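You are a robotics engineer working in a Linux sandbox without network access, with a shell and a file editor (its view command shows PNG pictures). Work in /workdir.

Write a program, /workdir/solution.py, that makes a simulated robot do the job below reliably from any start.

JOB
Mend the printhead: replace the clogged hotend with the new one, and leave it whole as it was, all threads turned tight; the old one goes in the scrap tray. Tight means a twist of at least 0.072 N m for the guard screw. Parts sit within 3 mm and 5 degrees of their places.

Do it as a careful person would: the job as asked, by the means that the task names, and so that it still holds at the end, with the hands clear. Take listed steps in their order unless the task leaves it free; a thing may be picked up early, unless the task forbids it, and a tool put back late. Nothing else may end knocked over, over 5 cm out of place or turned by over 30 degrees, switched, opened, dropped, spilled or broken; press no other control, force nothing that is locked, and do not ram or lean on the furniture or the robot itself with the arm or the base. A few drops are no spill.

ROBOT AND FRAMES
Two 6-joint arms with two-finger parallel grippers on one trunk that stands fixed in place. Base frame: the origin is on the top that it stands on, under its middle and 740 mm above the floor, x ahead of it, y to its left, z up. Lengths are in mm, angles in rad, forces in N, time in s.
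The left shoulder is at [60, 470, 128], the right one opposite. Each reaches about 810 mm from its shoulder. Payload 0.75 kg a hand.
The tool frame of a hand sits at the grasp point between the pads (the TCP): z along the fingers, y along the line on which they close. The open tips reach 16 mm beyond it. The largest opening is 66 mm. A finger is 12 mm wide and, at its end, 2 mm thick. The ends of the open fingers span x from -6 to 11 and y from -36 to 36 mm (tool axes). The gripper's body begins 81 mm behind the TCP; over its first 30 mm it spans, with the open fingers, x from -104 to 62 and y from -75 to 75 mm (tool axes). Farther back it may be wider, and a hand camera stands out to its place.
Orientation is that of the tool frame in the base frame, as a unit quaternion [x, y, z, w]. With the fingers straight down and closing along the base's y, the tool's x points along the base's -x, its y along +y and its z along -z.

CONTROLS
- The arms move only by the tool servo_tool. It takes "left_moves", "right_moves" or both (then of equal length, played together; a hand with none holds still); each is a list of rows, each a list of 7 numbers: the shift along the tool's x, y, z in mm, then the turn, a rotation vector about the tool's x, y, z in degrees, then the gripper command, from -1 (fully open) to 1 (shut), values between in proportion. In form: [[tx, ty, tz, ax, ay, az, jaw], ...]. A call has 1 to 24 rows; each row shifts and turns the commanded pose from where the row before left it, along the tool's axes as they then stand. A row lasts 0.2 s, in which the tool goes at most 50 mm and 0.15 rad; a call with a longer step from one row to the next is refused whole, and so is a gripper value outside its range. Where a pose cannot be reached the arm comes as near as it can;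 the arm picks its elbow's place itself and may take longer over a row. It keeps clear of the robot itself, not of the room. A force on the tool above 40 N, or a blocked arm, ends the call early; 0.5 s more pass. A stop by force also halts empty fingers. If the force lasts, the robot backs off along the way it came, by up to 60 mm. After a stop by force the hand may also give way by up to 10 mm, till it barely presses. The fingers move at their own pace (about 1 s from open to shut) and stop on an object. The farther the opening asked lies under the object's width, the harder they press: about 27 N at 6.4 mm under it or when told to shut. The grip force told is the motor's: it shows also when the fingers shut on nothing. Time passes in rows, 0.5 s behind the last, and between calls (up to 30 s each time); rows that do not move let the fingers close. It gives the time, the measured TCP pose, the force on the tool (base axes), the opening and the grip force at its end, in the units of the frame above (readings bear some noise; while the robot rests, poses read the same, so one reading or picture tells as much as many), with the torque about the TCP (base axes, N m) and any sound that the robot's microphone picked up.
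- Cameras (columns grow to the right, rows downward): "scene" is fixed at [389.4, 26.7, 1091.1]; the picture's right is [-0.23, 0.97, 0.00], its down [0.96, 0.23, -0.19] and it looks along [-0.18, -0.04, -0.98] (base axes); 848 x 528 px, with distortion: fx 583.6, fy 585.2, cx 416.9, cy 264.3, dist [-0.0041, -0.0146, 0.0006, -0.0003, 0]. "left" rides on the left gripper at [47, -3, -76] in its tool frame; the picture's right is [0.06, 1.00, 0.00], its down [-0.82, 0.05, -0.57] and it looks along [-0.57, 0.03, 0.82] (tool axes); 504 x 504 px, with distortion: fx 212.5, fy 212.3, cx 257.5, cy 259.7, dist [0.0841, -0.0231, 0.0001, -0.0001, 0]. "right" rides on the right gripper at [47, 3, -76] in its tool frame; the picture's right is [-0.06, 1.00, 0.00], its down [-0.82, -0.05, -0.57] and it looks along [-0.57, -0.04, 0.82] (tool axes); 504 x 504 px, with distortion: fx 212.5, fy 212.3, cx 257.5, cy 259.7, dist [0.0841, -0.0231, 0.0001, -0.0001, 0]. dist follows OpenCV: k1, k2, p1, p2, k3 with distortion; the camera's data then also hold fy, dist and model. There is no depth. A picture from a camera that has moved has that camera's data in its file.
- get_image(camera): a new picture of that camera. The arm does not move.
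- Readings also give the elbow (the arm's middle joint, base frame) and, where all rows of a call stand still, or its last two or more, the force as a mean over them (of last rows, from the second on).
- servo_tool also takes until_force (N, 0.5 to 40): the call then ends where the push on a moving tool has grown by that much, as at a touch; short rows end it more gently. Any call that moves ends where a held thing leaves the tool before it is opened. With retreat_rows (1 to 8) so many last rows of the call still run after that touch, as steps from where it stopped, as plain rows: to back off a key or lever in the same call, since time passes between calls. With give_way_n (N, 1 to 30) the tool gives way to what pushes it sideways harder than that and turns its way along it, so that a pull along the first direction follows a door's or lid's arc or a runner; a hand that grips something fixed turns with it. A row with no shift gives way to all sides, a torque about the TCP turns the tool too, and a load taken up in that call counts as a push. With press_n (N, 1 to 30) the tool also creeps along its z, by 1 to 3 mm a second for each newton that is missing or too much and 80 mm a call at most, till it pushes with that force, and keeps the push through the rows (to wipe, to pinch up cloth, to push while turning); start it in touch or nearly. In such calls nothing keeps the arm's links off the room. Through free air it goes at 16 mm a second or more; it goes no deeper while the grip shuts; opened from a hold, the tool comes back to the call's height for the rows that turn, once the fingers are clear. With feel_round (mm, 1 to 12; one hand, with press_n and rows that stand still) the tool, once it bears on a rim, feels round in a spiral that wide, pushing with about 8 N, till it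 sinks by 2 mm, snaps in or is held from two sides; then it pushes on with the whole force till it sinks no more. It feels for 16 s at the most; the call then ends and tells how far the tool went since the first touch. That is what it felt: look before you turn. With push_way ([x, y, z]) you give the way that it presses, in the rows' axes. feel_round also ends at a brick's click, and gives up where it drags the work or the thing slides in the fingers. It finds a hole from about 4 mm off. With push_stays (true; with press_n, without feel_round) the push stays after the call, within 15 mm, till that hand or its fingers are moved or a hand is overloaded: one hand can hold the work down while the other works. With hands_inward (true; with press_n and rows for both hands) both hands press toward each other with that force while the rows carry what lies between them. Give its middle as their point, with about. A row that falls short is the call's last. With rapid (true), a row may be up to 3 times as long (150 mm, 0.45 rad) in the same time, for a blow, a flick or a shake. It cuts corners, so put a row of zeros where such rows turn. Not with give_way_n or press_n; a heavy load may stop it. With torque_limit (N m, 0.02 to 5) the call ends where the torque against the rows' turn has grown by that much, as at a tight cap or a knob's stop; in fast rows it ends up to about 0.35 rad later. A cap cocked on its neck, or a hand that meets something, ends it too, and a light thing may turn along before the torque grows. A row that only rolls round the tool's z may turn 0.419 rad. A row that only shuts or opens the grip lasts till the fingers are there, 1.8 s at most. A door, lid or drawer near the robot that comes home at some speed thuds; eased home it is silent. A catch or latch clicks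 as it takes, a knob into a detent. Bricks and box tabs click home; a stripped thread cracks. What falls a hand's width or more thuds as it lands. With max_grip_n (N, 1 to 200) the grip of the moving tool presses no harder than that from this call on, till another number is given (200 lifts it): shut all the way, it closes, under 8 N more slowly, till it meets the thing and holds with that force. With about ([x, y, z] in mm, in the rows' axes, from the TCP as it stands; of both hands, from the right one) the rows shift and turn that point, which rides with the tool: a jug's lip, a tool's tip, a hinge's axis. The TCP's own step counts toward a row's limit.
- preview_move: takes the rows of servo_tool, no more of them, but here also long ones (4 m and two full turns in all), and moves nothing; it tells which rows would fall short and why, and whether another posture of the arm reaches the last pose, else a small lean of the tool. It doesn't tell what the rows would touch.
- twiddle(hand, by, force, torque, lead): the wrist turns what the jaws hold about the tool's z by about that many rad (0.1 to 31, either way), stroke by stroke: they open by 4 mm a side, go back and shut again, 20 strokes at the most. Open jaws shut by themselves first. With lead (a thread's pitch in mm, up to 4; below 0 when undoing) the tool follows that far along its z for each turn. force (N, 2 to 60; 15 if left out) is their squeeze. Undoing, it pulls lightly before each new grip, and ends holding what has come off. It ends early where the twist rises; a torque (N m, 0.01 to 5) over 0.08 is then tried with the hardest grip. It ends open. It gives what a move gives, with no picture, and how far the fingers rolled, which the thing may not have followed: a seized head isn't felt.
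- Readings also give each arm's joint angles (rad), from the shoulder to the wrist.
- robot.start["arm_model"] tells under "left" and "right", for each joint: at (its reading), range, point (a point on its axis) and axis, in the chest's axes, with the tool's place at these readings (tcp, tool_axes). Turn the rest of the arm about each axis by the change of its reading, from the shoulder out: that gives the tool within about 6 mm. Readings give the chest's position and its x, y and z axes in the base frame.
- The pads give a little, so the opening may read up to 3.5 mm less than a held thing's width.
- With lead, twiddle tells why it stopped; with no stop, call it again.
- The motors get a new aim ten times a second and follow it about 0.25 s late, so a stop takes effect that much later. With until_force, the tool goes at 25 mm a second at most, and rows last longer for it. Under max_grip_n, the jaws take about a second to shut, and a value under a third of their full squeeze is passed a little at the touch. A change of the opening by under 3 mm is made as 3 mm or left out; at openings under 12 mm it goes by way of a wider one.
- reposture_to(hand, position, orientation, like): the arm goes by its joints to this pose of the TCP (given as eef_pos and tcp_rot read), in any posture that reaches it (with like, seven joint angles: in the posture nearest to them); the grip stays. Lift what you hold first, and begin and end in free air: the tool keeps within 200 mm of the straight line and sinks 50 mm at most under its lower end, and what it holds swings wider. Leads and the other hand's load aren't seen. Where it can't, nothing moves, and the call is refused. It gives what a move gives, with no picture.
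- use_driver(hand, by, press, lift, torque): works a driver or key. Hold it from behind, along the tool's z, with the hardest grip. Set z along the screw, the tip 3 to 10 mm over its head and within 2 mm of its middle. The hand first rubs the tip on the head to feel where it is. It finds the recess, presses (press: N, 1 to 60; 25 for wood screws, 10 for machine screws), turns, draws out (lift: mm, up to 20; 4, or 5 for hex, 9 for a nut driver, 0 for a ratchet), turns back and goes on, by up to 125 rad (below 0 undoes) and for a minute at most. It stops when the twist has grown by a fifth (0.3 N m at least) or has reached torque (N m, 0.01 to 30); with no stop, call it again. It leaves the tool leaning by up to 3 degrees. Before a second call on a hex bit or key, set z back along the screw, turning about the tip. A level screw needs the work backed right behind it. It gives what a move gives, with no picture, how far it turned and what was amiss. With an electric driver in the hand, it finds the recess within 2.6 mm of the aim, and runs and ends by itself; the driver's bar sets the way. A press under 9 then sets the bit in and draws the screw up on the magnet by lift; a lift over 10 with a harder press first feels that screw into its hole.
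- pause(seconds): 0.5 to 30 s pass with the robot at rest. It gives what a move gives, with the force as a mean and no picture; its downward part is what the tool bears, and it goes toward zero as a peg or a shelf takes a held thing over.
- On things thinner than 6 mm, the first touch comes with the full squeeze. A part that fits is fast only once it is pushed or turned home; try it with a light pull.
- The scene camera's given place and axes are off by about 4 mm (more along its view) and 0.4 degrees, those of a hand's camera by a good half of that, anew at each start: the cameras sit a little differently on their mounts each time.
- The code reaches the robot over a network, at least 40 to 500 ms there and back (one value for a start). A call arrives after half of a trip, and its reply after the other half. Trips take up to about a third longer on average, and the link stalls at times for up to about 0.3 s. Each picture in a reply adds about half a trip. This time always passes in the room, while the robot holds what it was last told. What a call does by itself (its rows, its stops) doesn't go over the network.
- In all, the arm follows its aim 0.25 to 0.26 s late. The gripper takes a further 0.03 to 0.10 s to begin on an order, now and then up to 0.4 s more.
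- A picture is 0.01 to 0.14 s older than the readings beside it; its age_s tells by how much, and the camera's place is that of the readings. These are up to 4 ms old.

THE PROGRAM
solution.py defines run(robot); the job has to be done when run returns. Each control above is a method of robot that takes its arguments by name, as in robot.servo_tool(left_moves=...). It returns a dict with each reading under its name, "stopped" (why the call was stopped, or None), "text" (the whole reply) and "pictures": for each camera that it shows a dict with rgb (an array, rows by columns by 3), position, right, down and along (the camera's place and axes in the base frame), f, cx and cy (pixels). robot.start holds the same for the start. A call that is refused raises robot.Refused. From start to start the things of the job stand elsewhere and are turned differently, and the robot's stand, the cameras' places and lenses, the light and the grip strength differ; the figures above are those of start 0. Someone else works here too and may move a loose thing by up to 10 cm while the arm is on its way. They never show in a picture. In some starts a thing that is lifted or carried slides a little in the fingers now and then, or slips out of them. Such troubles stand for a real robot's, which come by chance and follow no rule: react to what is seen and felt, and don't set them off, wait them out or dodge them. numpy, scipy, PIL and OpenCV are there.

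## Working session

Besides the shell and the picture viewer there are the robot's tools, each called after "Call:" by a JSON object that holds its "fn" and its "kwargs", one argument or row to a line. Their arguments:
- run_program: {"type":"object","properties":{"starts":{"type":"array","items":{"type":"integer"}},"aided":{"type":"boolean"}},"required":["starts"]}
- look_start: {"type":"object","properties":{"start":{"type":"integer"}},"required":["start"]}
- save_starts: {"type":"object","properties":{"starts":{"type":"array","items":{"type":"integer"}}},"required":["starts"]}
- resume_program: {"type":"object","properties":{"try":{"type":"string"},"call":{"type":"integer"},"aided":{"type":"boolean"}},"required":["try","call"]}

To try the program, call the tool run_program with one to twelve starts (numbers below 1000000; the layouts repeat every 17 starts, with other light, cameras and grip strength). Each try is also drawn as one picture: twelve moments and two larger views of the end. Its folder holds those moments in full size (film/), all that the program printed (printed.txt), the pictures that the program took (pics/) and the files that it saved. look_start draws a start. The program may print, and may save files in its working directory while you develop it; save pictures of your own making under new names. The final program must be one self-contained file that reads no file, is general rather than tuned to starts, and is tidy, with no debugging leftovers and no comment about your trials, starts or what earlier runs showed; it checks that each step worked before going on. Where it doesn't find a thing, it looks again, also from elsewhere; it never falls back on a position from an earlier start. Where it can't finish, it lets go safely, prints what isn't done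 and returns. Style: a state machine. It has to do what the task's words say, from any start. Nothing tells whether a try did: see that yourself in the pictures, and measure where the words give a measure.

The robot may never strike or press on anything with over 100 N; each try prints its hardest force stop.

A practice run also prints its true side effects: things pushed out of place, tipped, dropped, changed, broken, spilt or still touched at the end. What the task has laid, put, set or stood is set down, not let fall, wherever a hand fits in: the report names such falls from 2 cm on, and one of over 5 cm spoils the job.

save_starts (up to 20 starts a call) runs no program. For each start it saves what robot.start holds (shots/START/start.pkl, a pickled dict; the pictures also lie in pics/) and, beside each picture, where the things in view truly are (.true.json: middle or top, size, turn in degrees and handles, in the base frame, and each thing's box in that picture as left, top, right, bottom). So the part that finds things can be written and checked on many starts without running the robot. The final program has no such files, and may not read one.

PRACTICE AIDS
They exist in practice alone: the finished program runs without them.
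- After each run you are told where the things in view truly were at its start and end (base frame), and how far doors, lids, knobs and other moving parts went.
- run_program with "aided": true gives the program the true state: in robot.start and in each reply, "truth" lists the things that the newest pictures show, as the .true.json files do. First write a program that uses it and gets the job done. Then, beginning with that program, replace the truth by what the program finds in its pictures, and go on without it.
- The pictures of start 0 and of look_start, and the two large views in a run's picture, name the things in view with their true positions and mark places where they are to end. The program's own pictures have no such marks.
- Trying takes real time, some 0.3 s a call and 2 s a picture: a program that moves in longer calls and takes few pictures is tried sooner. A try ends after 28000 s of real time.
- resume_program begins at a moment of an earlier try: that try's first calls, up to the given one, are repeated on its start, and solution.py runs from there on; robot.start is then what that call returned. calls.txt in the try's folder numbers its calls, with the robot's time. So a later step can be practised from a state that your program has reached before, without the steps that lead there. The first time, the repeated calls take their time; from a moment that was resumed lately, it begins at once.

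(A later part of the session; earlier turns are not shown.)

```bash
cd /workdir && cat src/10_geometry.py src/20_vision.py
```

```text
import itertools

import cv2
import numpy as np
from scipy.spatial.transform import Rotation

# --------------------------------------------------------------------------- geometry
# Poses are 4 x 4 matrices; lengths are in mm and angles in rad.

X, Y, Z = np.eye(3)
DEG = np.pi / 180


def pose(position=(0, 0, 0), turn=(0, 0, 0)):
    """A pose from a position and a rotation (a rotation vector or a matrix)."""
    out = np.eye(4)
    turn = np.asarray(turn, float)
    out[:3, :3] = turn if turn.ndim == 2 else cv2.Rodrigues(turn)[0]
    out[:3, 3] = position
    return out


def shift(x=0.0, y=0.0, z=0.0):
    return pose((x, y, z))


def spin(axis, angle):
    return pose(turn=np.asarray(axis, float) * angle)


def inverse(frame):
    return pose(-frame[:3, :3].T @ frame[:3, 3], frame[:3, :3].T)


def apply(frame, points):
    return np.asarray(points, float) @ frame[:3, :3].T + frame[:3, 3]


def turn_of(frame):
    return Rotation.from_matrix(frame[:3, :3]).as_rotvec()


def twist_of(frame):
    return np.r_[frame[:3, 3], turn_of(frame)]


def from_twist(twist):
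    return pose(twist[:3], twist[3:])


def yaw_of(frame):
    return np.arctan2(frame[1, 0], frame[0, 0])


def tilt_of(frame):
    return np.arccos(min(1.0, abs(frame[2, 2])))


def wrap(angle):
    return (angle + np.pi) % (2 * np.pi) - np.pi


def norm(vector):
    return float(np.linalg.norm(vector))


def unit(vectors):
    return vectors / (np.linalg.norm(vectors, axis=-1, keepdims=True) + 1e-12)


def flat(x, y, yaw=0.0, z=0.0):
    """The pose of a thing that stands level."""
    return pose((x, y, z), Z * yaw)


def downward(position, yaw):
    """A tool pose with the fingers straight down and the camera's side toward yaw."""
    return pose(position, Z * yaw) @ spin(X, np.pi)


def leaning(position, heading, tilt):
    """A tool pose whose fingers lean from straight down toward a heading, the camera below them."""
    return downward(position, heading + np.pi) @ spin(Y, -tilt)


def about(point, change):
    """A change of pose made about a point."""
    return shift(*point) @ change @ shift(*np.negative(point))


def level(frame, height):
    """The level pose that is nearest to frame."""
    return flat(frame[0, 3], frame[1, 3], yaw_of(frame), height)


class Trouble(Exception):
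    """A step did not work."""


# --------------------------------------------------------------------------- pictures and outlines
# A colour is a weighting of log(r, g, b) that is higher on a thing than around it, so that
# neither the light's strength nor its cast matters.

TEAL = (-1.0, 0.5, 0.5)
YELLOW = (0.7, 0.3, -1.0)
GREEN = (-0.6, 1.0, -0.4)
RED = (1.0, -0.7, -0.3)
BLUE = (-0.7, -0.3, 1.0)
ORANGE = (1.0, -0.4, -0.6)
PALE = (-0.7, 0.0, 1.0)
WHITE = (-0.2, 0.3, 0.9)
STEEL = (-0.7, -0.3, 1.0)
DARK = (-0.33, -0.33, -0.33)
BRIGHT = (0.33, 0.33, 0.33)
ANY = (0.0, 0.0, 0.0)


def sample(image, pixels):
    """The image's values at sub-pixel places."""
    shape = pixels.shape[:-1]
    grid = pixels.reshape(shape[0], -1, 2).astype(np.float32)
    values = cv2.remap(image, grid[..., 0], grid[..., 1], cv2.INTER_LINEAR, borderMode=cv2.BORDER_REPLICATE)
    return values.reshape(shape + image.shape[2:])


class Picture:
    """A picture with its lens, the camera's pose as best known, and the part that fingers hide."""

    def __init__(self, data):
        self.rgb = np.asarray(data["rgb"], np.float32)[..., :3]
        self.log = np.log(cv2.GaussianBlur(self.rgb, (0, 0), 0.8) + 8)
        axes = np.column_stack([data["right"], data["down"], data["along"]])
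        self.camera = pose(data["position"], Rotation.from_matrix(axes).as_matrix())
        self.focal = np.array([data["f"], data.get("fy", data["f"])], float)
        self.centre = np.array([data["cx"], data["cy"]], float)
        self.dist = np.array(data.get("dist", np.zeros(5)), float)
        self.clear = np.zeros(self.rgb.shape[:2], np.float32)
        self.clear[3:-3, 3:-3] = 1

    def project(self, points):
        """Pixels of points given in the camera's frame."""
        plane = points[..., :2] / np.maximum(points[..., 2:], 1e-3)
        x, y = plane[..., 0], plane[..., 1]
        r2 = np.minimum(x * x + y * y, 3.2)
        k1, k2, p1, p2, k3 = self.dist
        gain = 1 + r2 * (k1 + r2 * (k2 + r2 * k3))
        bent = [x * gain + 2 * p1 * x * y + p2 * (r2 + 2 * x * x), y * gain + p1 * (r2 + 2 * y * y) + 2 * p2 * x * y]
        return np.clip(np.stack(bent, -1) * self.focal + self.centre, -5000, 5000)

    def pixels(self, points):
        """Pixels of points given in the base frame."""
        return self.project(apply(inverse(self.camera), points))

    def rays(self, pixels):
        """Unit rays, in the base frame, through pixels."""
        lens = np.array([[self.focal[0], 0, self.centre[0]], [0, self.focal[1], self.centre[1]], [0, 0, 1]])
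        plane = cv2.undistortPoints(np.asarray(pixels, float).reshape(-1, 1, 2), lens, self.dist).reshape(-1, 2)
        return unit(np.c_[plane, np.ones(len(plane))]) @ self.camera[:3, :3].T

    def on_level(self, pixels, height):
        """Where the rays through pixels meet a level plane."""
        rays = self.rays(pixels)
        return self.camera[:3, 3] + rays * ((height - self.camera[2, 3]) / np.minimum(rays[:, 2:], -0.02))

    def shows(self, points):
        """Which points of the base frame lie in the picture, clear of the fingers."""
        return sample(self.clear, self.pixels(points)) > 0.99


def grid(*axes):
    return np.stack(np.meshgrid(*axes, indexing="ij"), -1).reshape(-1, len(axes))


def rectangle(x0, x1, y0, y1, step=5.0, margin=3.0):
    """Points round a rectangle, with their outward directions."""
    xs = np.linspace(x0 + margin, x1 - margin, max(2, int((x1 - x0 - 2 * margin) / step) + 1))
    ys = np.linspace(y0 + margin, y1 - margin, max(2, int((y1 - y0 - 2 * margin) / step) + 1))
    return np.array([(x1, y, 1, 0) for y in ys] + [(x0, y, -1, 0) for y in ys]
                    + [(x, y1, 0, 1) for x in xs] + [(x, y0, 0, -1) for x in xs], float)


def circle(x, y, radius, count=12):
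    angles = (np.arange(count) + 0.5) * 2 * np.pi / count
    out = np.c_[np.cos(angles), np.sin(angles)]
    return np.c_[out * radius + (x, y), out]


def hole(ring):
    return ring * (1, 1, -1, -1)


def edges(points, outward, along, colour):
    """Rows of edge samples: point, direction off the thing, direction along the edge, colour."""
    return np.hstack([np.broadcast_to(part, np.shape(points)) for part in (points, outward, along, colour)])


def outline(ring, low, high, eye, colour):
    """The outline of an upright prism as seen from eye; a foot or top given as None is left out."""
    facing = ((eye[:2] - ring[:, :2]) * ring[:, 2:]).sum(1) > 0
    height = np.where(facing, np.nan if low is None else low, np.nan if high is None else high)
    ring, height = ring[~np.isnan(height)], height[~np.isnan(height)]
    outward = np.c_[ring[:, 2:], np.zeros(len(ring))]
    return edges(np.c_[ring[:, :2], height], outward, np.cross(outward, Z), colour)


def silhouette(box, radius, eye, colour, step=4.0):
    """The outline, as seen from eye, of a box (x0, x1, y0, y1, z0, z1) whose edges are rounded."""
    core = np.reshape(box, (3, 2)) + (radius, -radius)
    rows = [np.zeros((0, 12))]
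    for run, first, second in ((0, 1, 2), (1, 2, 0), (2, 0, 1)):
        low, high = core[run]
        count = int((high - low) / step)
        for a, b in ((0, 0), (0, 1), (1, 0), (1, 1)):
            out_a, out_b = np.eye(3)[first] * (2 * a - 1), np.eye(3)[second] * (2 * b - 1)
            points = np.zeros((count, 3))
            points[:, run] = low + (np.arange(count) + 0.5) * (high - low) / max(count, 1)
            points[:, first], points[:, second] = core[first, a], core[second, b]
            normal = unit(np.cross(np.eye(3)[run], points - eye))
            normal *= np.where(normal @ (out_a + out_b) < 0, -1, 1)[:, None]
            on_rim = (normal @ out_a > -0.03) & (normal @ out_b > -0.03)
            rows.append(edges(points + radius * normal, normal, np.eye(3)[run], colour)[on_rim])
    return np.vstack(rows)


def cylinder(start, end, radius, eye, colour, step=3.0):
    """The two long sides of a rod's outline, as seen from eye."""
    way = np.subtract(end, start)
    points = np.linspace(start, end, max(2, int(norm(way) / step) + 1))
    side = unit(np.cross(way, points - eye))
    return np.vstack([edges(points + sign * radius * side, sign * side, unit(way), colour) for sign in (1, -1)])


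class Shape:
    """A thing's look and bulk.

    edges(eye) gives its edge samples and boxes (x0, x1, y0, y1, z0, z1) its bulk. A search starts where
    its mark, a point, has the tint, and goes in steps of grain.
    """

    def __init__(self, edges_from, boxes=(), mark=(0, 0, 0), tint=BRIGHT, grain=4.0):
        self.edges = edges_from
        self.boxes = np.array(boxes, float).reshape(-1, 3, 2)
        self.mark, self.tint, self.grain = np.array(mark, float), tint, grain
        self.points = np.vstack([np.zeros((0, 3))] + [grid(*(np.linspace(a, b, int((b - a) / 19) + 2) for a, b in box))
                                                      for box in self.boxes])

    def hides(self, points, eye):
        if not len(self.boxes):
            return np.zeros(len(points), bool)
        way = unit(eye - points)
        way[np.abs(way) < 1e-6] = 1e-6
        cuts = (self.boxes[:, None] - points[None, :, :, None]) / way[None, :, :, None]
        enter, leave = cuts.min(3).max(2), cuts.max(3).min(2)
        return ((enter < leave) & (leave > 5.5) & (enter < np.linalg.norm(eye - points, axis=1))).any(0)

    def own_edges(self, eye):
        rows = np.vstack([np.zeros((0, 12))] + self.edges(eye))
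        return rows[~self.hides(rows[:, :3], eye)]

    def distance(self, points):
        """How far points lie from the bulk; below 0 inside it."""
        beyond = np.maximum(self.boxes[:, None, :, 0] - points, points - self.boxes[:, None, :, 1])
        return (np.linalg.norm(np.maximum(beyond, 0), axis=2) + np.minimum(beyond.max(2), 0)).min(0)


def visible_edges(picture, placed, blockers=()):
    """For (shape, pose in the camera's frame) pairs: the edge samples of each that the picture can show."""
    everything = [*placed, *blockers]
    eyes = [inverse(frame)[:3, 3] for _, frame in everything]
    found = []
    for index, (shape, frame) in enumerate(placed):
        rows = shape.own_edges(eyes[index])
        if len(rows):
            points = apply(frame, rows[:, :3])
            shown = (sample(picture.clear, picture.project(points)) > 0.99) & (points[:, 2] > 10)
            for other, (other_shape, other_frame) in enumerate(everything):
                if other != index:
                    shown &= ~other_shape.hides(apply(inverse(other_frame), points), eyes[other])
            rows = rows[shown]
        found.append(rows)
    return found


def find_steps(picture, frame, rows, reach):
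    """Looks across each edge sample for its step of colour: gives places, normals and the steps' heights."""
    spot = picture.project(apply(frame, rows[:, :3]))
    along = unit(picture.project(apply(frame, rows[:, :3] + 0.1 * rows[:, 6:9])) - spot)
    outward = picture.project(apply(frame, rows[:, :3] + 0.1 * rows[:, 3:6])) - spot
    normal = along[:, ::-1] * (-1, 1)
    normal *= np.where((normal * outward).sum(1, keepdims=True) < 0, -1, 1)
    offsets = np.arange(-reach - 2, reach + 2.01, 0.5)
    across = spot[:, None] + normal[:, None] * offsets[:, None]
    profile = sum(sample(picture.rgb, across + along[:, None] * k) for k in (-1, 0, 1)) / 3
    change = np.log((profile[:, 1:-7] + 8) / (profile[:, 7:-1] + 8))
    steps = np.where(rows[:, 9:].any(1, keepdims=True), (change * rows[:, None, 9:]).sum(2), np.abs(change).mean(2))
    every = np.arange(len(rows))
    best = (np.minimum(steps, 0.35) + 0.2 * steps - 0.06 * (offsets[4:-4] / reach) ** 2).argmax(1)
    height = steps[every, best]
    best += 4
    blend = (profile * unit(profile[every, best - 3] - profile[every, best + 3])[:, None]).sum(2)
    slope = blend[:, :-2] - blend[:, 2:]
    near = np.clip(best[:, None] - 1 + np.arange(-2, 3), 1, slope.shape[1] - 2)
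    peak = near[every, slope[every[:, None], near].argmax(1)]
    before, at, after = (slope[every, peak + k] for k in (-1, 0, 1))
    offset = offsets[peak + 1] + 0.5 * np.clip(0.5 * (before - after) / np.minimum(before - 2 * at + after, -1e-3), -1, 1)
    return spot + normal * offset[:, None], normal, height


class Fit:
    """Fits the unknowns of a scene to a picture's edges.

    scene(x) lists (shape, pose in the camera's frame); x is expected within sigma of zero.
    Afterwards shown and hits count, for each shape, the edge samples that are in view and that match;
    firm counts the faint ones among these for less.
    """

    def __init__(self, picture, scene, sigma, reaches=(5, 3, 2, 1.5), start=None, blockers=()):
        self.sigma, self.blockers = np.asarray(sigma, float), blockers
        self.x = np.zeros(len(sigma)) if start is None else np.array(start, float)
        for reach in reaches:
            self.refine(picture, scene, reach)
        self.share = self.hits / np.maximum(self.shown, 1)
        self.spread = np.sqrt(np.diag(self.covariance))

    def refine(self, picture, scene, reach):
        placed = scene(self.x)
        groups = visible_edges(picture, placed, self.blockers)
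        self.shown = np.array([len(rows) for rows in groups])
        self.hits = self.firm = np.zeros(len(groups))
        self.covariance = np.diag(self.sigma ** 2)
        matches, heights = [], []
        for index, rows in enumerate(groups):
            if len(rows):
                spot, normal, height = find_steps(picture, placed[index][1], rows, reach)
                found = height > 0.12
                if found.any():
                    matches.append((index, rows[found, :3], spot[found], normal[found]))
                    heights.append(height[found])
        if not matches:
            return

        def misses(x):
            frames = scene(x)
            return np.concatenate([((picture.project(apply(frames[index][1], points)) - spot) * normal).sum(1)
                                   for index, points, spot, normal in matches])

        miss = misses(self.x)
        nudges = np.diag(self.sigma * 1e-3)
        slopes = np.column_stack([misses(self.x + nudge) - miss for nudge in nudges]) * 1e3
        change, left = np.zeros(len(self.x)), miss
        for scale in np.geomspace(reach, max(0.35, reach / 6), 8):
            weight = 1 / (1 + (left / scale) ** 2) ** 2 / 0.6 ** 2
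            information = slopes.T @ (slopes * weight[:, None]) + np.eye(len(self.x))
            change = -np.linalg.solve(information, slopes.T @ (weight * miss) + self.x / self.sigma)
            left = miss + slopes @ change
        self.x = self.x + change * self.sigma
        self.covariance = np.linalg.inv(information) * np.outer(self.sigma, self.sigma)
        owner = np.concatenate([np.full(len(points), index) for index, points, _, _ in matches])
        close = np.abs(left) < 0.8
        self.hits = np.bincount(owner[close], minlength=len(groups))
        self.firm = np.bincount(owner[close], np.minimum(np.concatenate(heights)[close] / 0.45, 1), len(groups))


def contrast(picture, shape, frames, width):
    """How well the shape's colours stand out at each of some like poses (given in the camera's frame)."""
    frames = np.asarray(frames)
    rows = shape.own_edges(inverse(frames[0])[:3, 3])
    rows = rows[::1 + len(rows) // 120]
    turns, places = frames[:, :3, :3].transpose(0, 2, 1), frames[:, None, :3, 3]
    inner = picture.project((rows[:, :3] - width * rows[:, 3:6]) @ turns + places)
    outer = picture.project((rows[:, :3] + width * rows[:, 3:6]) @ turns + places)
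    step = ((sample(picture.log, inner) - sample(picture.log, outer)) * rows[:, 9:]).sum(2)
    return (np.clip(step, -0.15, 0.4) * sample(picture.clear, inner) * sample(picture.clear, outer)).mean(1)


def scatter(picture, shape, frame_at, width):
    """Of the poses frame_at(x), x being six unknowns of about 1, the one where the shape stands out best."""
    dice, best = np.random.default_rng(0), np.zeros(6)
    for spread in (1.3, 0.5, 0.17):
        tries = best + spread * np.vstack([np.zeros(6), dice.normal(size=(1200, 6))])
        scores = contrast(picture, shape, [frame_at(x) for x in tries], np.clip(width * spread, 1.3, 1.3 * shape.grain))
        best = tries[(scores - 0.0015 * (tries ** 2).sum(1)).argmax()]
    return best


def search(picture, shape, height=0.0, middle=(150, 0), span=(400, 480)):
    """Looks for a thing that stands level within span of middle. Gives (how sure, pose) pairs, the surest first."""
    xs, ys = (np.arange(-half, half, shape.grain) + at for at, half in zip(middle, span))
    cells = grid(xs, ys, [shape.mark[2] + height]).reshape(len(xs), len(ys), 3)
    to_camera = inverse(picture.camera)
    pixels = picture.pixels(cells)
    shown = (sample(picture.clear, pixels) > 0.99) & (apply(to_camera, cells)[..., 2] > 30)
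    if not shown.any():
        return []
    tint = sample(picture.log, pixels) @ shape.tint
    tint = np.where(shown, tint - np.median(tint[shown]), 0)
    marked = cv2.dilate(np.uint8(tint > min(0.45 * tint.max(), 0.5)), np.ones((3, 3), np.uint8))
    count, patches = cv2.connectedComponents(marked)
    radius = np.abs(shape.boxes[:, :2] - shape.mark[:2, None]).max()
    guesses = []
    for patch in np.argsort(-np.bincount(patches.ravel(), np.maximum(tint, 0).ravel() ** 2)[1:])[:14] + 1:
        places = cells[patches == patch] * (1, 1, 0)
        places = places[np.argsort(-tint[patches == patch])[:700]]
        width = max(0.8 * shape.grain, 1.5 * norm(places.mean(0) - picture.camera[:3, 3]) / picture.focal[0])
        for yaw in np.linspace(0, 2 * np.pi, 4 * int(1.2 * radius / shape.grain + 1), endpoint=False):
            frames = np.tile(flat(0, 0, yaw, height) @ shift(*-shape.mark[:2]), (len(places), 1, 1))
            frames[:, :3, 3] += places
            scores = contrast(picture, shape, to_camera @ frames, width)
            guesses.append((scores.max(), frames[scores.argmax()]))
    found = []
    for _, frame in sorted(guesses, key=lambda guess: -guess[0])[:8]:
        def at(x):
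            return frame @ shift(*shape.mark) @ from_twist(x) @ shift(*-shape.mark)

        reach = max(3.0, 1.3 * shape.grain * picture.focal[0] / norm(frame[:3, 3] - picture.camera[:3, 3]))
        fit = Fit(picture, lambda x: [(shape, to_camera @ at(x))], [shape.grain, shape.grain, 1.5, 0.02, 0.02, shape.grain / radius],
                  np.geomspace(reach, 1.5, 4))
        whole = len(shape.own_edges(apply(inverse(frame), picture.camera[:3, 3])))
        found.append((fit.firm[0] / max(fit.shown[0], 0.6 * whole, 1), at(fit.x)))
    return sorted(found, key=lambda pair: -pair[0])
```

```bash
cd /workdir && cat src/30_shapes.py src/40_arm.py
```

```text
# --------------------------------------------------------------------------- what the things look like
# The printhead's frame lies on the table under the carriage's middle, x from the nozzle to the motor.
# Each part is described where it sits in that frame.

POST_X, POST_Y = -7.0, 30.0
HEAD_TOP, RECESS, THREAD = 61.0, 3.3, 4.0
TIP = 16.0


def nest_edges(eye):
    return [outline(rectangle(-71.5, 71.5, -47.5, 47.5, 6), 5.7, 12.5, eye, TEAL),
            outline(hole(rectangle(-67.2, 67.2, -43, 43, 8)), None, 12.5, eye, TEAL),
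            outline(rectangle(-80, 80, -65.9, 65.9, 10), 0, 3.7, eye, PALE)]


def carriage_edges(eye):
    rows = [outline(circle(41.1, 0, 7.85, 16), 40.9, 40.9, eye, DARK),
            outline(rectangle(-9.8, -3.9, -12.1, 12.1, 2.5, 1.5), 10.8, None, eye, ORANGE)]
    for side in (1, -1):
        rows += [outline(circle(POST_X, side * 29.9, 2.33, 10), 53.5, 53.5, eye, DARK),
                 cylinder((POST_X, side * 29.9, 15), (POST_X, side * 29.9, 29), 7.05, eye, BRIGHT),
                 outline(rectangle(-9.8, -3.9, *sorted((side * 6.8, side * 12.1)), 1.5, 1.2), None, 27.3, eye, ORANGE)]
    return rows


def post_holes(top, eye, colour):
    return [outline(hole(circle(POST_X, side * POST_Y, 4.25)), None, top, eye, colour) for side in (1, -1)]


def guard_edges(eye):
    return [outline(rectangle(-52, 0, -38, 38, 3.5, 7), 54.3, 57, eye, YELLOW),
            outline(hole(circle(-29, 0, 17.8, 24)), 54.3, 57, eye, YELLOW)]


def duct_edges(eye):
    ring = rectangle(-52.1, 0.1, -38.1, 38.1, 3.5, 6.5)
    beside_rim = (ring[:, 2] < 0) & (np.abs(ring[:, 1]) < 24)
    return [outline(ring[~beside_rim], 39.4, 43.5, eye, GREEN)] + post_holes(43.5, eye, GREEN)


def fan_edges(eye):
    return [outline(circle(-29, 0, 6.87, 16), 52.5, 52.5, eye, BRIGHT)]


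def clamp_edges(eye):
    return [outline(rectangle(-14.1, 0.1, -37.7, 37.7, 2.5, 4), 31.3, 39.5, eye, RED)] + post_holes(39.5, eye, RED)


def hotend_shape(block_colour, fin_colour):
    def hotend_edges(eye):
        rim = circle(0, 23, 8, 22)
        rim = rim[(((eye[1:] - rim[:, :2]) * rim[:, 2:]).sum(1) > 0) == (eye[0] < 0)]
        radial = np.c_[np.zeros(len(rim)), rim[:, 2:]]
        return [silhouette((-57.6, -44.4, -10.2, 10.2, 11.7, 34), 2.8, eye, block_colour, 1.7),
                cylinder((-39, 0, 23), (-18, 0, 23), 11, eye, fin_colour, 4),
                cylinder((-8.5, 0, 23), (-5, 0, 23), 6, eye, ANY, 1.5),
                edges(np.c_[np.full(len(rim), -0.6), rim[:, :2]], unit(radial + X), np.cross(radial, X), ANY)]

    boxes = [(-57, -46, -9, 9, 13, 33), (-42, -15, -8, 8, 13, 34), (-15, 0, -5, 5, 17, 30), (-65, -58, -4, 4, 19, 27)]
    return Shape(hotend_edges, boxes, (-51.5, 0, 28), block_colour, 3.0)


def screw_edges(eye):
    return [outline(circle(0, 0, 3.8, 20), HEAD_TOP - 2.2, HEAD_TOP - 0.9, eye, STEEL)]


def driver_edges(eye):
    """The electric driver: its frame lies at the bit's tip, z up its axis, x along its way bar."""
    rows = [silhouette((-20.6, 20.6, -20.3, 20.3, 111.7, 219.4), 4.7, eye, GREEN),
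            cylinder((0, 0, 8), (0, 0, 76), 3.1, eye, ANY), cylinder((0, 0, 93), (0, 0, 96), 14.4, eye, DARK, 1.5)]
    if abs(eye[1]) > 45:
        pad = rectangle(-12.85, 12.85, 126, 189.5, 4)
        outward = np.c_[pad[:, 2], np.zeros(len(pad)), pad[:, 3]]
        points = np.c_[pad[:, 0], np.full(len(pad), np.sign(eye[1]) * 21.5), pad[:, 1]]
        rows.append(edges(points, outward, np.cross(outward, Y), (0.3, -1.0, 0.2)))
    return rows


def bar_shape(red_side, red_out):
    """The driver's way bar, with its red end toward the given side of x. With that end out, it drives screws in."""
    def bar_edges(eye):
        ends = ((red_side, 30 if red_out else 20, RED), (-red_side, 20 if red_out else 30, GREEN))
        return [silhouette((*sorted((side * 12, side * length)), -5, 5, 98, 106), 0.5, eye, colour, 1.5) for side, length, colour in ends]

    return Shape(bar_edges, [(-14, 14, -12, 12, 90, 111)], (0, 0, 102))


def block_edges(eye):
    """The tool block: its frame lies under the electric driver's hole, y toward the hand screwdriver."""
    ring = rectangle(-35, 35, -52.5, 137.5, 8)
    return [cylinder((0, 83.5, 128), (0, 83.5, 184), 15, eye, YELLOW, 4),
            outline(ring, 70, 70, eye, (0.8, 0.8, 0.4)), outline(ring, 0, None, eye, DARK),
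            outline(circle(0, 0, 5.1, 14), 70, 70, eye, DARK)]


def tray_edges(eye):
    return [outline(rectangle(-64, 64, -54, 54, 6), 0, 26, eye, RED)]


def leaflet_edges(eye):
    """The leaflet: its frame lies at the middle of its page's foot, x toward its back."""
    ring = rectangle(0, 297, -210, 210, 12)
    page = np.array([(0.451, 0, 0.892), Y])
    return [edges(ring[:, :2] @ page, ring[:, 2:] @ page, ring[:, :1:-1] @ page, WHITE)]


NEST = Shape(nest_edges, [(-79, 79, -65, 65, 0, 3), (-66, 66, -42, 42, 0, 10)])
CARRIAGE = Shape(carriage_edges, [(19, 64, -22, 22, 12, 41), (1, 20, -19, 19, 12, 33), (32, 50, -28, -21, 12, 36),
                                  (-13, -1, 24, 36, 12, 32), (-13, -1, -36, -24, 12, 32),
                                  (-11, -3, 26, 34, 32, 53), (-11, -3, -34, -26, 32, 53)])
GUARD = Shape(guard_edges, [(-52, 0, -38, 38, 54, 57)], (-26, 0, 57), YELLOW)
DUCT = Shape(duct_edges, [(-52, 0, -38, 38, 40, 43.5), (-50, -17, -21, 21, 10, 40)], (-26, 0, 44), GREEN)
FAN = Shape(fan_edges, [(-49, -9, -20, 20, 44, 53)], (-29, 0, 53))
CLAMP = Shape(clamp_edges, [(-14, 0, -37, 37, 32, 39.5)], (-7, 0, 40), RED, 3.0)
NEW_HOTEND = hotend_shape(BLUE, PALE)
OLD_HOTEND = hotend_shape(DARK, DARK)
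SCREW = Shape(screw_edges, [(-3, 3, -3, 3, 58, HEAD_TOP)], (0, 0, HEAD_TOP), STEEL)
PRINTHEAD = Shape(lambda eye: nest_edges(eye) + guard_edges(eye),
                  [(-52, 0, -38, 38, 54, 57), (-52, 0, -36, 36, 32, 44), (-64, 64, -22, 22, 10, 41), (-79, 79, -65, 65, 0, 3)],
                  GUARD.mark, YELLOW, 6.0)
DRIVER = Shape(driver_edges, [(-19, 19, -19, 19, 111, 219), (-10, 10, -10, 10, 82, 110), (-2, 2, -2, 2, 0, 82)],
               (0, 0, 165), GREEN, 6.0)
BLOCK = Shape(block_edges, [(-34, 34, -52, 137, 0, 69), (-11, 11, 72, 95, 70, 196)], (0, 83.5, 155), YELLOW, 6.0)
MAST = Shape(lambda eye: [], [(-42, 42, -42, 42, 0, 95)] + [(-0.29 * z - 22, -0.29 * z + 22, -19, 19, z + 70, z + 115)
                                                            for z in range(20, 600, 45)])
TRAY = Shape(tray_edges, [(-65, 65, -55, 55, 0, 4), (-64, -61, -54, 54, 0, 25), (61, 64, -54, 54, 0, 25),
                          (-64, 64, -54, -51, 0, 25), (-64, 64, 51, 54, 0, 25)], (0, 0, 10), RED, 8.0)
LEAFLET = Shape(leaflet_edges, [(0.505 * z + 8, 193 - 0.2 * z, -209, 209, 0, z + 14) for z in np.linspace(0, 250, 11)],
                (67, 0, 132), WHITE, 16.0)


def finger_lines(opening):
    """For each finger, in the tool's frame: the corners of its outline as the hand's camera sees it."""
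    corners = np.array([(13.67, 13.45, -10), (8.87, 0.69, TIP), (8.87, 0, TIP), (-1.25, -0.05, TIP), (-10.58, 2.52, -10)])
    return [(corners + (0, opening / 2, 0)) * (1, side, 1) for side in (1, -1)]


def finger_shape(opening):
    rows = []
    for corners, side in zip(finger_lines(opening), (1, -1)):
        for first, outward, shares in ((0, X, np.linspace(0, 0.9, 14)), (2, -Y * side, np.linspace(0.2, 0.8, 8)),
                                       (3, -Y * side, np.linspace(0.1, 1.3, 14))):
            way = corners[first + 1] - corners[first]
            rows.append(edges(corners[first] + shares[:, None] * way, outward, unit(way), DARK))
    return Shape(lambda eye: rows)


def blank_fingers(picture, mount, opening):
    """Marks what the fingers and the gripper hide in a hand camera's picture."""
    hidden = np.zeros(picture.clear.shape, np.uint8)
    for corners, side in zip(finger_lines(opening), (1, -1)):
        back, far = corners[1] + 2.6 * (corners[0] - corners[1]), corners[3] + 3 * (corners[4] - corners[3])
        knuckle = np.array([(29, opening / 2 + 4, -45), (29, 95, -45), (-25, 95, -62), (-25, opening / 2 + 4, -62)])
        for polygon in ([back, corners[1], corners[3], far, far + (0, side * 90, 0)], knuckle * (1, side, 1)):
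            dense = np.vstack([np.linspace(a, b, 12) for a, b in zip(polygon, np.roll(polygon, -1, 0))])
            cv2.fillPoly(hidden, [np.round(picture.project(apply(inverse(mount), dense))).astype(np.int32)], 1)
    hidden[int(0.93 * len(hidden)):] = 1
    picture.clear[cv2.dilate(hidden, np.ones((7, 7), np.uint8)) > 0] = 0


# --------------------------------------------------------------------------- the arms

UPPER_ARM, ELBOW_OFFSET, FOREARM, HAND = np.hypot(60, 300), np.arctan2(60, 300), 300.0, 199.8
FULL_OPENING = 66.0
HAND_BALLS = [(0, 0, -96, 35), (45, 0, -90, 28), (-45, 0, -100, 28), (-76, 0, -108, 30), (0, 0, -135, 38), (0, 0, -170, 35)]
JOINT_PLAY = np.array([0.004, 0.0105, 0.008, 0.003, 0.0025, 0.006])
JOINT_STIFFNESS = np.array([240.0, 240.0, 240.0, 75.0, 75.0, 15.0]) * 1000


def jaw_for(opening):
    return float(np.clip(1 - 2 * opening / FULL_OPENING, -1, 1))


def path_between(start, end, step, turn_step=0.11):
    """Evenly spaced poses along the straight way from start to end, end included."""
    turn = turn_of(inverse(start) @ end)
    count = int(max(1, np.ceil(norm(end[:3, 3] - start[:3, 3]) / step), np.ceil(norm(turn) / turn_step)))
    return [pose(start[:3, 3] + (end[:3, 3] - start[:3, 3]) * share, (start @ pose(turn=turn * share))[:3, :3])
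            for share in np.arange(1, count + 1) / count]


class Arm:
    """One arm: its kinematics, what its readings are off by, and moves to true poses."""

    def __init__(self, robot, side):
        self.robot, self.side = robot, side
        model = robot.start["arm_model"][side]
        self.shoulder = np.array(model["point"][1]) + robot.start["chest position"]
        self.sense = np.sign(model["axis"][0][2])
        self.limits = np.delete(model["range"], 2, 0)
        self.note(robot.start)
        self.command = self.read.copy()
        self.jaw = jaw_for(self.opening)
        self.mount = self.given_mount = inverse(self.read) @ Picture(robot.start["pictures"][side]).camera
        self.other = None
        self.errors = np.zeros(12)
        self.stand_doubt = np.array([4, 4, 2, 0.003, 0.003, 0.003])
        self.sightings = []
        self.slack = np.zeros(6)
        self.slack_pose = self.read
        self.weight = 0.0
        self.lag = np.c_[np.zeros(6), JOINT_PLAY]
        self.trim = np.zeros(3)
        self.lag_doubt = np.tile(np.diag([0.004, 0.002]) ** 2, (6, 1, 1))

    # ---- kinematics

    def links(self, q):
        """The elbow's and the wrist's place and the tool's pose at joint angles q."""
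        base = spin(Z, self.sense * q[0])[:3, :3]
        elbow = self.shoulder + base @ [np.sin(q[1] + ELBOW_OFFSET), 0, np.cos(q[1] + ELBOW_OFFSET)] * UPPER_ARM
        forearm = base @ spin(Y, q[1] + q[2])[:3, :3]
        wrist = elbow + forearm[:, 2] * FOREARM
        turn = forearm @ (spin(Z, self.sense * q[3]) @ spin(Y, q[4]) @ spin(Z, self.sense * q[5]))[:3, :3]
        return elbow, wrist, pose(wrist + turn[:, 2] * HAND, turn)

    def forward(self, q):
        return self.links(q)[2]

    def slopes(self, q, point=(0, 0, 0)):
        """How a point of the tool moves with each joint."""
        return np.column_stack([apply(self.forward(q + nudge) - self.forward(q), point) for nudge in np.eye(6) * 1e-4]) * 1e4

    def joints(self, tool):
        """Joint angles for a tool pose, elbow up; stretched out toward it if it is too far."""
        wrist = tool[:3, 3] - tool[:3, 2] * HAND - self.shoulder
        heading = np.arctan2(wrist[1], wrist[0])
        bend = np.arccos(np.clip((wrist @ wrist - UPPER_ARM ** 2 - FOREARM ** 2) / (2 * UPPER_ARM * FOREARM), -1, 1))
        lean = np.arctan2(norm(wrist[:2]), wrist[2]) - np.arctan2(FOREARM * np.sin(bend), UPPER_ARM + FOREARM * np.cos(bend))
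        rest = (spin(Z, heading) @ spin(Y, lean + bend))[:3, :3].T @ tool[:3, :3]
        return np.array([self.sense * heading, lean - ELBOW_OFFSET, bend + ELBOW_OFFSET,
                         self.sense * np.arctan2(rest[1, 2], rest[0, 2]), np.arccos(np.clip(rest[2, 2], -1, 1)),
                         self.sense * np.arctan2(rest[2, 1], -rest[2, 0])])

    def heading(self, point):
        return np.arctan2(point[1] - self.shoulder[1], point[0] - self.shoulder[0])

    def reaches(self, tool):
        """Whether the arm gets to a true pose with room to spare in all joints, and without a straight wrist."""
        q = self.joints(tool)
        read = q - self.errors[:6]
        return bool((read > self.limits[:, 0] + 0.04).all() and (read < self.limits[:, 1] - 0.04).all()
                    and q[2] > ELBOW_OFFSET + 0.42 and q[4] > 0.25 and abs(q[3]) < 1.7)

    def balls(self, q, opening=None):
        """The fingers (ten balls), the hand and the forearm at joint angles q, as rows of x, y, z and radius."""
        half = (self.opening if opening is None else opening) / 2
        pairs = np.array([(2.5, half + 2, 10, 6), (2, half + 6, -8, 12), (0, half + 12, -35, 17), (0, half + 14, -62, 22),
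                          (0, 50, -96, 28)])
        hand = np.vstack([pairs, pairs * (1, -1, 1, 1), HAND_BALLS])
        elbow, wrist, tool = self.links(q)
        return np.vstack([np.c_[apply(tool, hand[:, :3]), hand[:, 3]], np.c_[np.linspace(wrist, elbow, 7), np.full(7, 36)]])

    def trunk_balls(self, q):
        """The arm's foot and its upper arm, likewise."""
        foot = np.c_[self.shoulder - [(0, 0, 75)], [72]]
        return np.vstack([foot, np.c_[np.linspace(self.shoulder, self.links(q)[0], 7), np.full(7, 36)]])

    # ---- from readings to true poses and back

    def note(self, reply):
        """Takes in the readings of a reply. The joints tell the hand's turn more steadily than its quaternion does."""
        self.reply = reply
        self.read = pose(reply[self.side + "_eef_pos"], self.forward(np.delete(reply[self.side + "_joint angles"], 2))[:3, :3])
        self.opening = reply[self.side + "_opening"]
        self.heard = reply.get("heard") or ""

    def modelled(self, read, errors):
        return from_twist(errors[6:]) @ self.forward(self.joints(read) + errors[:6])

    def true(self, read=None):
        """The true pose at a reading: joint and base errors, and near the last sighting what these left over."""
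        read = self.read if read is None else read
        apart = twist_of(inverse(self.slack_pose) @ read)
        nearness = np.exp(-(norm(apart[:3]) / 120) ** 2 - (norm(apart[3:]) / 0.8) ** 2)
        return self.modelled(read, self.errors) @ from_twist(self.slack * nearness)

    @property
    def pose(self):
        return self.true()

    def reading_for(self, target):
        read = target
        for _ in range(5):
            read = read @ inverse(self.true(read)) @ target
        return read

    def sighted(self, tool, covariance):
        """Takes in that the tool was seen to be truly at this pose."""
        whiten = np.linalg.inv(np.linalg.cholesky(covariance + np.diag([0.6] * 3 + [0.003] * 3) ** 2))
        others = [s for s in self.sightings if norm(twist_of(inverse(s[0]) @ self.read) * (1, 1, 1, 100, 100, 100)) > 20]
        self.sightings = others[-24:] + [(self.read, tool, whiten)]
        sigma = np.r_[0.008, 0.012, 0.015, 0.05, 0.05, 0.05, self.stand_doubt]

        def misses(errors):
            return np.concatenate([w @ twist_of(inverse(self.modelled(r, errors)) @ t) for r, t, w in self.sightings]
                                  + [errors / sigma])

        for _ in range(2 if len(self.sightings) < 3 else 1):
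            miss = misses(self.errors)
            slopes = np.column_stack([misses(self.errors + nudge) - miss for nudge in np.diag(sigma * 1e-3)]) * 1e3
            self.errors = self.errors - np.linalg.lstsq(slopes, miss, rcond=None)[0] * sigma
        self.slack = twist_of(inverse(self.modelled(self.read, self.errors)) @ tool)
        self.slack_pose = self.read

    def anchor(self):
        """Moves the frame of the sightings onto the arm's own stand, and gives that change."""
        change = inverse(level(from_twist(self.errors[6:]), 0))
        self.sightings = [(read, change @ tool, whiten) for read, tool, whiten in self.sightings]
        self.errors[6:] = twist_of(change @ from_twist(self.errors[6:]))
        return change

    # ---- the hand's camera

    def picture(self, blank=True):
        picture = Picture(self.robot.get_image(camera=self.side)["pictures"][self.side])
        self.read = picture.camera @ inverse(self.given_mount)
        picture.camera = self.pose @ self.mount
        if blank:
            blank_fingers(picture, self.mount, self.opening)
        return picture

    def facing(self, point, turn, tilt, distance, aside=14):
        """The pose from which the camera sees a point aside of the fingers' way. The angles are in degrees."""
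        tool = leaning((0, 0, 0), self.heading(point) + turn * DEG, tilt * DEG)
        return shift(*(point - apply(tool, self.mount[:3, 3] + distance * spin(Y, -aside * DEG)[:3, 2]))) @ tool

    def calibrate_camera(self):
        """Finds where the camera truly sits on the hand from the outline of the fingers."""
        picture, fingers, given = self.picture(blank=False), finger_shape(self.opening), self.mount

        def mount(x):
            return shift(*x[:3]) @ given @ pose(turn=x[3:])

        steps = np.arange(-8, 8.1, 1)
        places = grid(steps, steps, steps)
        scores = contrast(picture, fingers, [inverse(given) @ shift(*-place) for place in places], 0.9)
        fit = Fit(picture, lambda x: [(fingers, inverse(mount(x)))], [3, 3, 3, 0.003, 0.003, 0.003], (3, 2, 1.5),
                  np.r_[places[scores.argmax()], 0, 0, 0])
        if fit.share[0] > 0.8:
            self.mount = mount(fit.x)
        return fit.share[0] > 0.8

    # ---- moving
    # A joint trails its command by a sag and, with the way that it last turned, by its play: both are learnt.

    def send(self, commands, opening=None, **options):
        """Plays commanded poses, a row each or more where they lie far apart."""
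        if opening is not None:
            self.jaw = jaw_for(opening)
        commands = [part for start, end in zip([self.command] + commands, commands) for part in path_between(start, end, 48, 0.14)]
        for first in range(0, len(commands), 24):
            rows, command = [], self.command
            for following in commands[first:first + 24]:
                step, command = twist_of(inverse(command) @ following), following
                rows.append([*map(float, step[:3]), *map(float, step[3:] / DEG), self.jaw])
            self.note(self.robot.servo_tool(**{self.side + "_moves": rows}, **options))
            self.other.note(self.reply)
            self.command = self.read.copy() if self.reply["stopped"] else command
            if self.reply["stopped"] and "feel_round" not in options:
                raise Trouble(self.reply["stopped"])

    def bend(self, q, weight=None):
        """How far the joints yield to a weight in the hand."""
        return self.slopes(q)[2] * (self.weight if weight is None else weight) / JOINT_STIFFNESS

    def aim(self, q, way=0):
        """The command that brings the joints to q, turning the given ways."""
        return self.forward(q + self.lag[:, 0] + way * self.lag[:, 1] + self.bend(q))

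    def follow(self, path, opening=None, touch=False, **options):
        """Leads the joints through a list of angles. With touch, things may be in the way, and nothing is learnt."""
        at = self.joints(self.read)
        leg, commands = np.zeros(6), []
        for q in path:
            step = np.where(np.abs(q - at) > 0.0012, q - at, 0)
            leg, at = np.where(leg * step < 0, step, leg + step), at + step
            commands.append(self.aim(at, np.sign(leg)))
        self.send(commands, opening, **options)
        if not touch:
            self.learn_lag(np.sign(leg) * (np.abs(leg) > 0.004))

    def move(self, target, step=25.0, **options):
        """Goes straight to a true pose, by so many mm a row."""
        self.follow([self.joints(tool) for tool in path_between(self.read, self.reading_for(target), step)], **options)

    def learn_lag(self, way):
        gap = wrap(self.joints(self.command) - self.joints(self.read)) - self.bend(self.joints(self.read))
        for joint, (lag, doubt) in enumerate(zip(self.lag, self.lag_doubt)):
            shares = np.array([1, way[joint]])
            miss = gap[joint] - lag @ shares
            if not way[joint]:
                miss = np.sign(miss) * max(0, abs(miss) - lag[1] - 0.002)
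            if miss:
                doubt += np.diag([0.0006 ** 2 + (abs(miss) > 0.009) * miss ** 2, 0.0002 ** 2])
                gain = doubt @ shares / (shares @ doubt @ shares + 0.0016 ** 2)
                lag += gain * miss
                doubt -= np.outer(gain, shares @ doubt)
        self.lag[:, 1] = np.clip(self.lag[:, 1], 0.5 * JOINT_PLAY, 1.8 * JOINT_PLAY)
        self.trim = np.zeros(3)

    def approach(self, target, height=10):
        """Comes down on a true pose with a run-up in every joint, so that their friction acts the same each time."""
        wanted = self.reading_for(target)
        goal, above = self.joints(wanted), self.joints(shift(0, 0, height) @ wanted)
        way = np.where(np.abs(above - goal) > 0.002, np.sign(above - goal), (1, 1, 1, -1, 1, 1))
        back = goal + way * np.maximum(np.abs(above - goal), 0.012)
        self.follow([back, back, (goal + above) / 2, goal], touch=True)

    def settle(self, target, within=0.5, tries=6, point=(0, 0, 0)):
        """Comes down on a true pose again and again, trimming the aim, till a point of the tool ends where it should."""
        for attempt in range(tries):
            self.approach(shift(*self.trim) @ target)
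            miss = apply(target, point) - apply(self.pose, point)
            if norm(miss * (1, 1, 0.5)) < within:
                break
            self.trim = np.clip(self.trim + miss * max(0.45, 0.8 - 0.2 * attempt), -4, 4)

    def nudge(self, *offsets):
        """Shifts the command by each offset in turn, which leaves every joint's friction as it is."""
        self.send([shift(*offset) @ self.command for offset in offsets])

    def feel(self, width, force):
        """Feels round on a rim for the way in, and pushes home."""
        self.send([self.command] * 2, press_n=force, feel_round=width)
        self.command = self.read.copy()

    def dip(self, depth, point):
        """Lowers a point of the tool by the shoulder alone, so that no other joint can lead it astray."""
        q = self.joints(self.read)
        turn = np.eye(6)[1] * -depth / self.slopes(q, point)[2, 1]
        self.follow(np.linspace(q, q + turn, int(abs(depth) / 2) + 2)[1:], touch=True)

    def press(self, forces):
        """Pushes straight down with one force after the other, and keeps the hand upright and over its place."""
        home = self.read.copy()
        lead = wrap(self.joints(self.command) - self.joints(home))
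        give = self.bend(self.joints(home), -1)
        for force in forces:
            goal = self.joints(shift(0, 0, self.read[2, 3] - home[2, 3]) @ home)
            lead += 0.7 * (goal - self.joints(self.read))
            self.send([self.forward(goal + lead + give * force)])
            yield force

    def ease(self):
        """Takes the push out of the command, so that the hand stays where it is when it lets go."""
        q = self.joints(self.read)
        lead = wrap(self.joints(self.command) - self.joints(self.aim(q)))
        self.send([self.aim(q, np.clip(lead / self.lag[:, 1], -0.8, 0.8))])

    def grip(self, opening, **options):
        self.send([self.command] * 2, opening, **options)
        return self.opening
```

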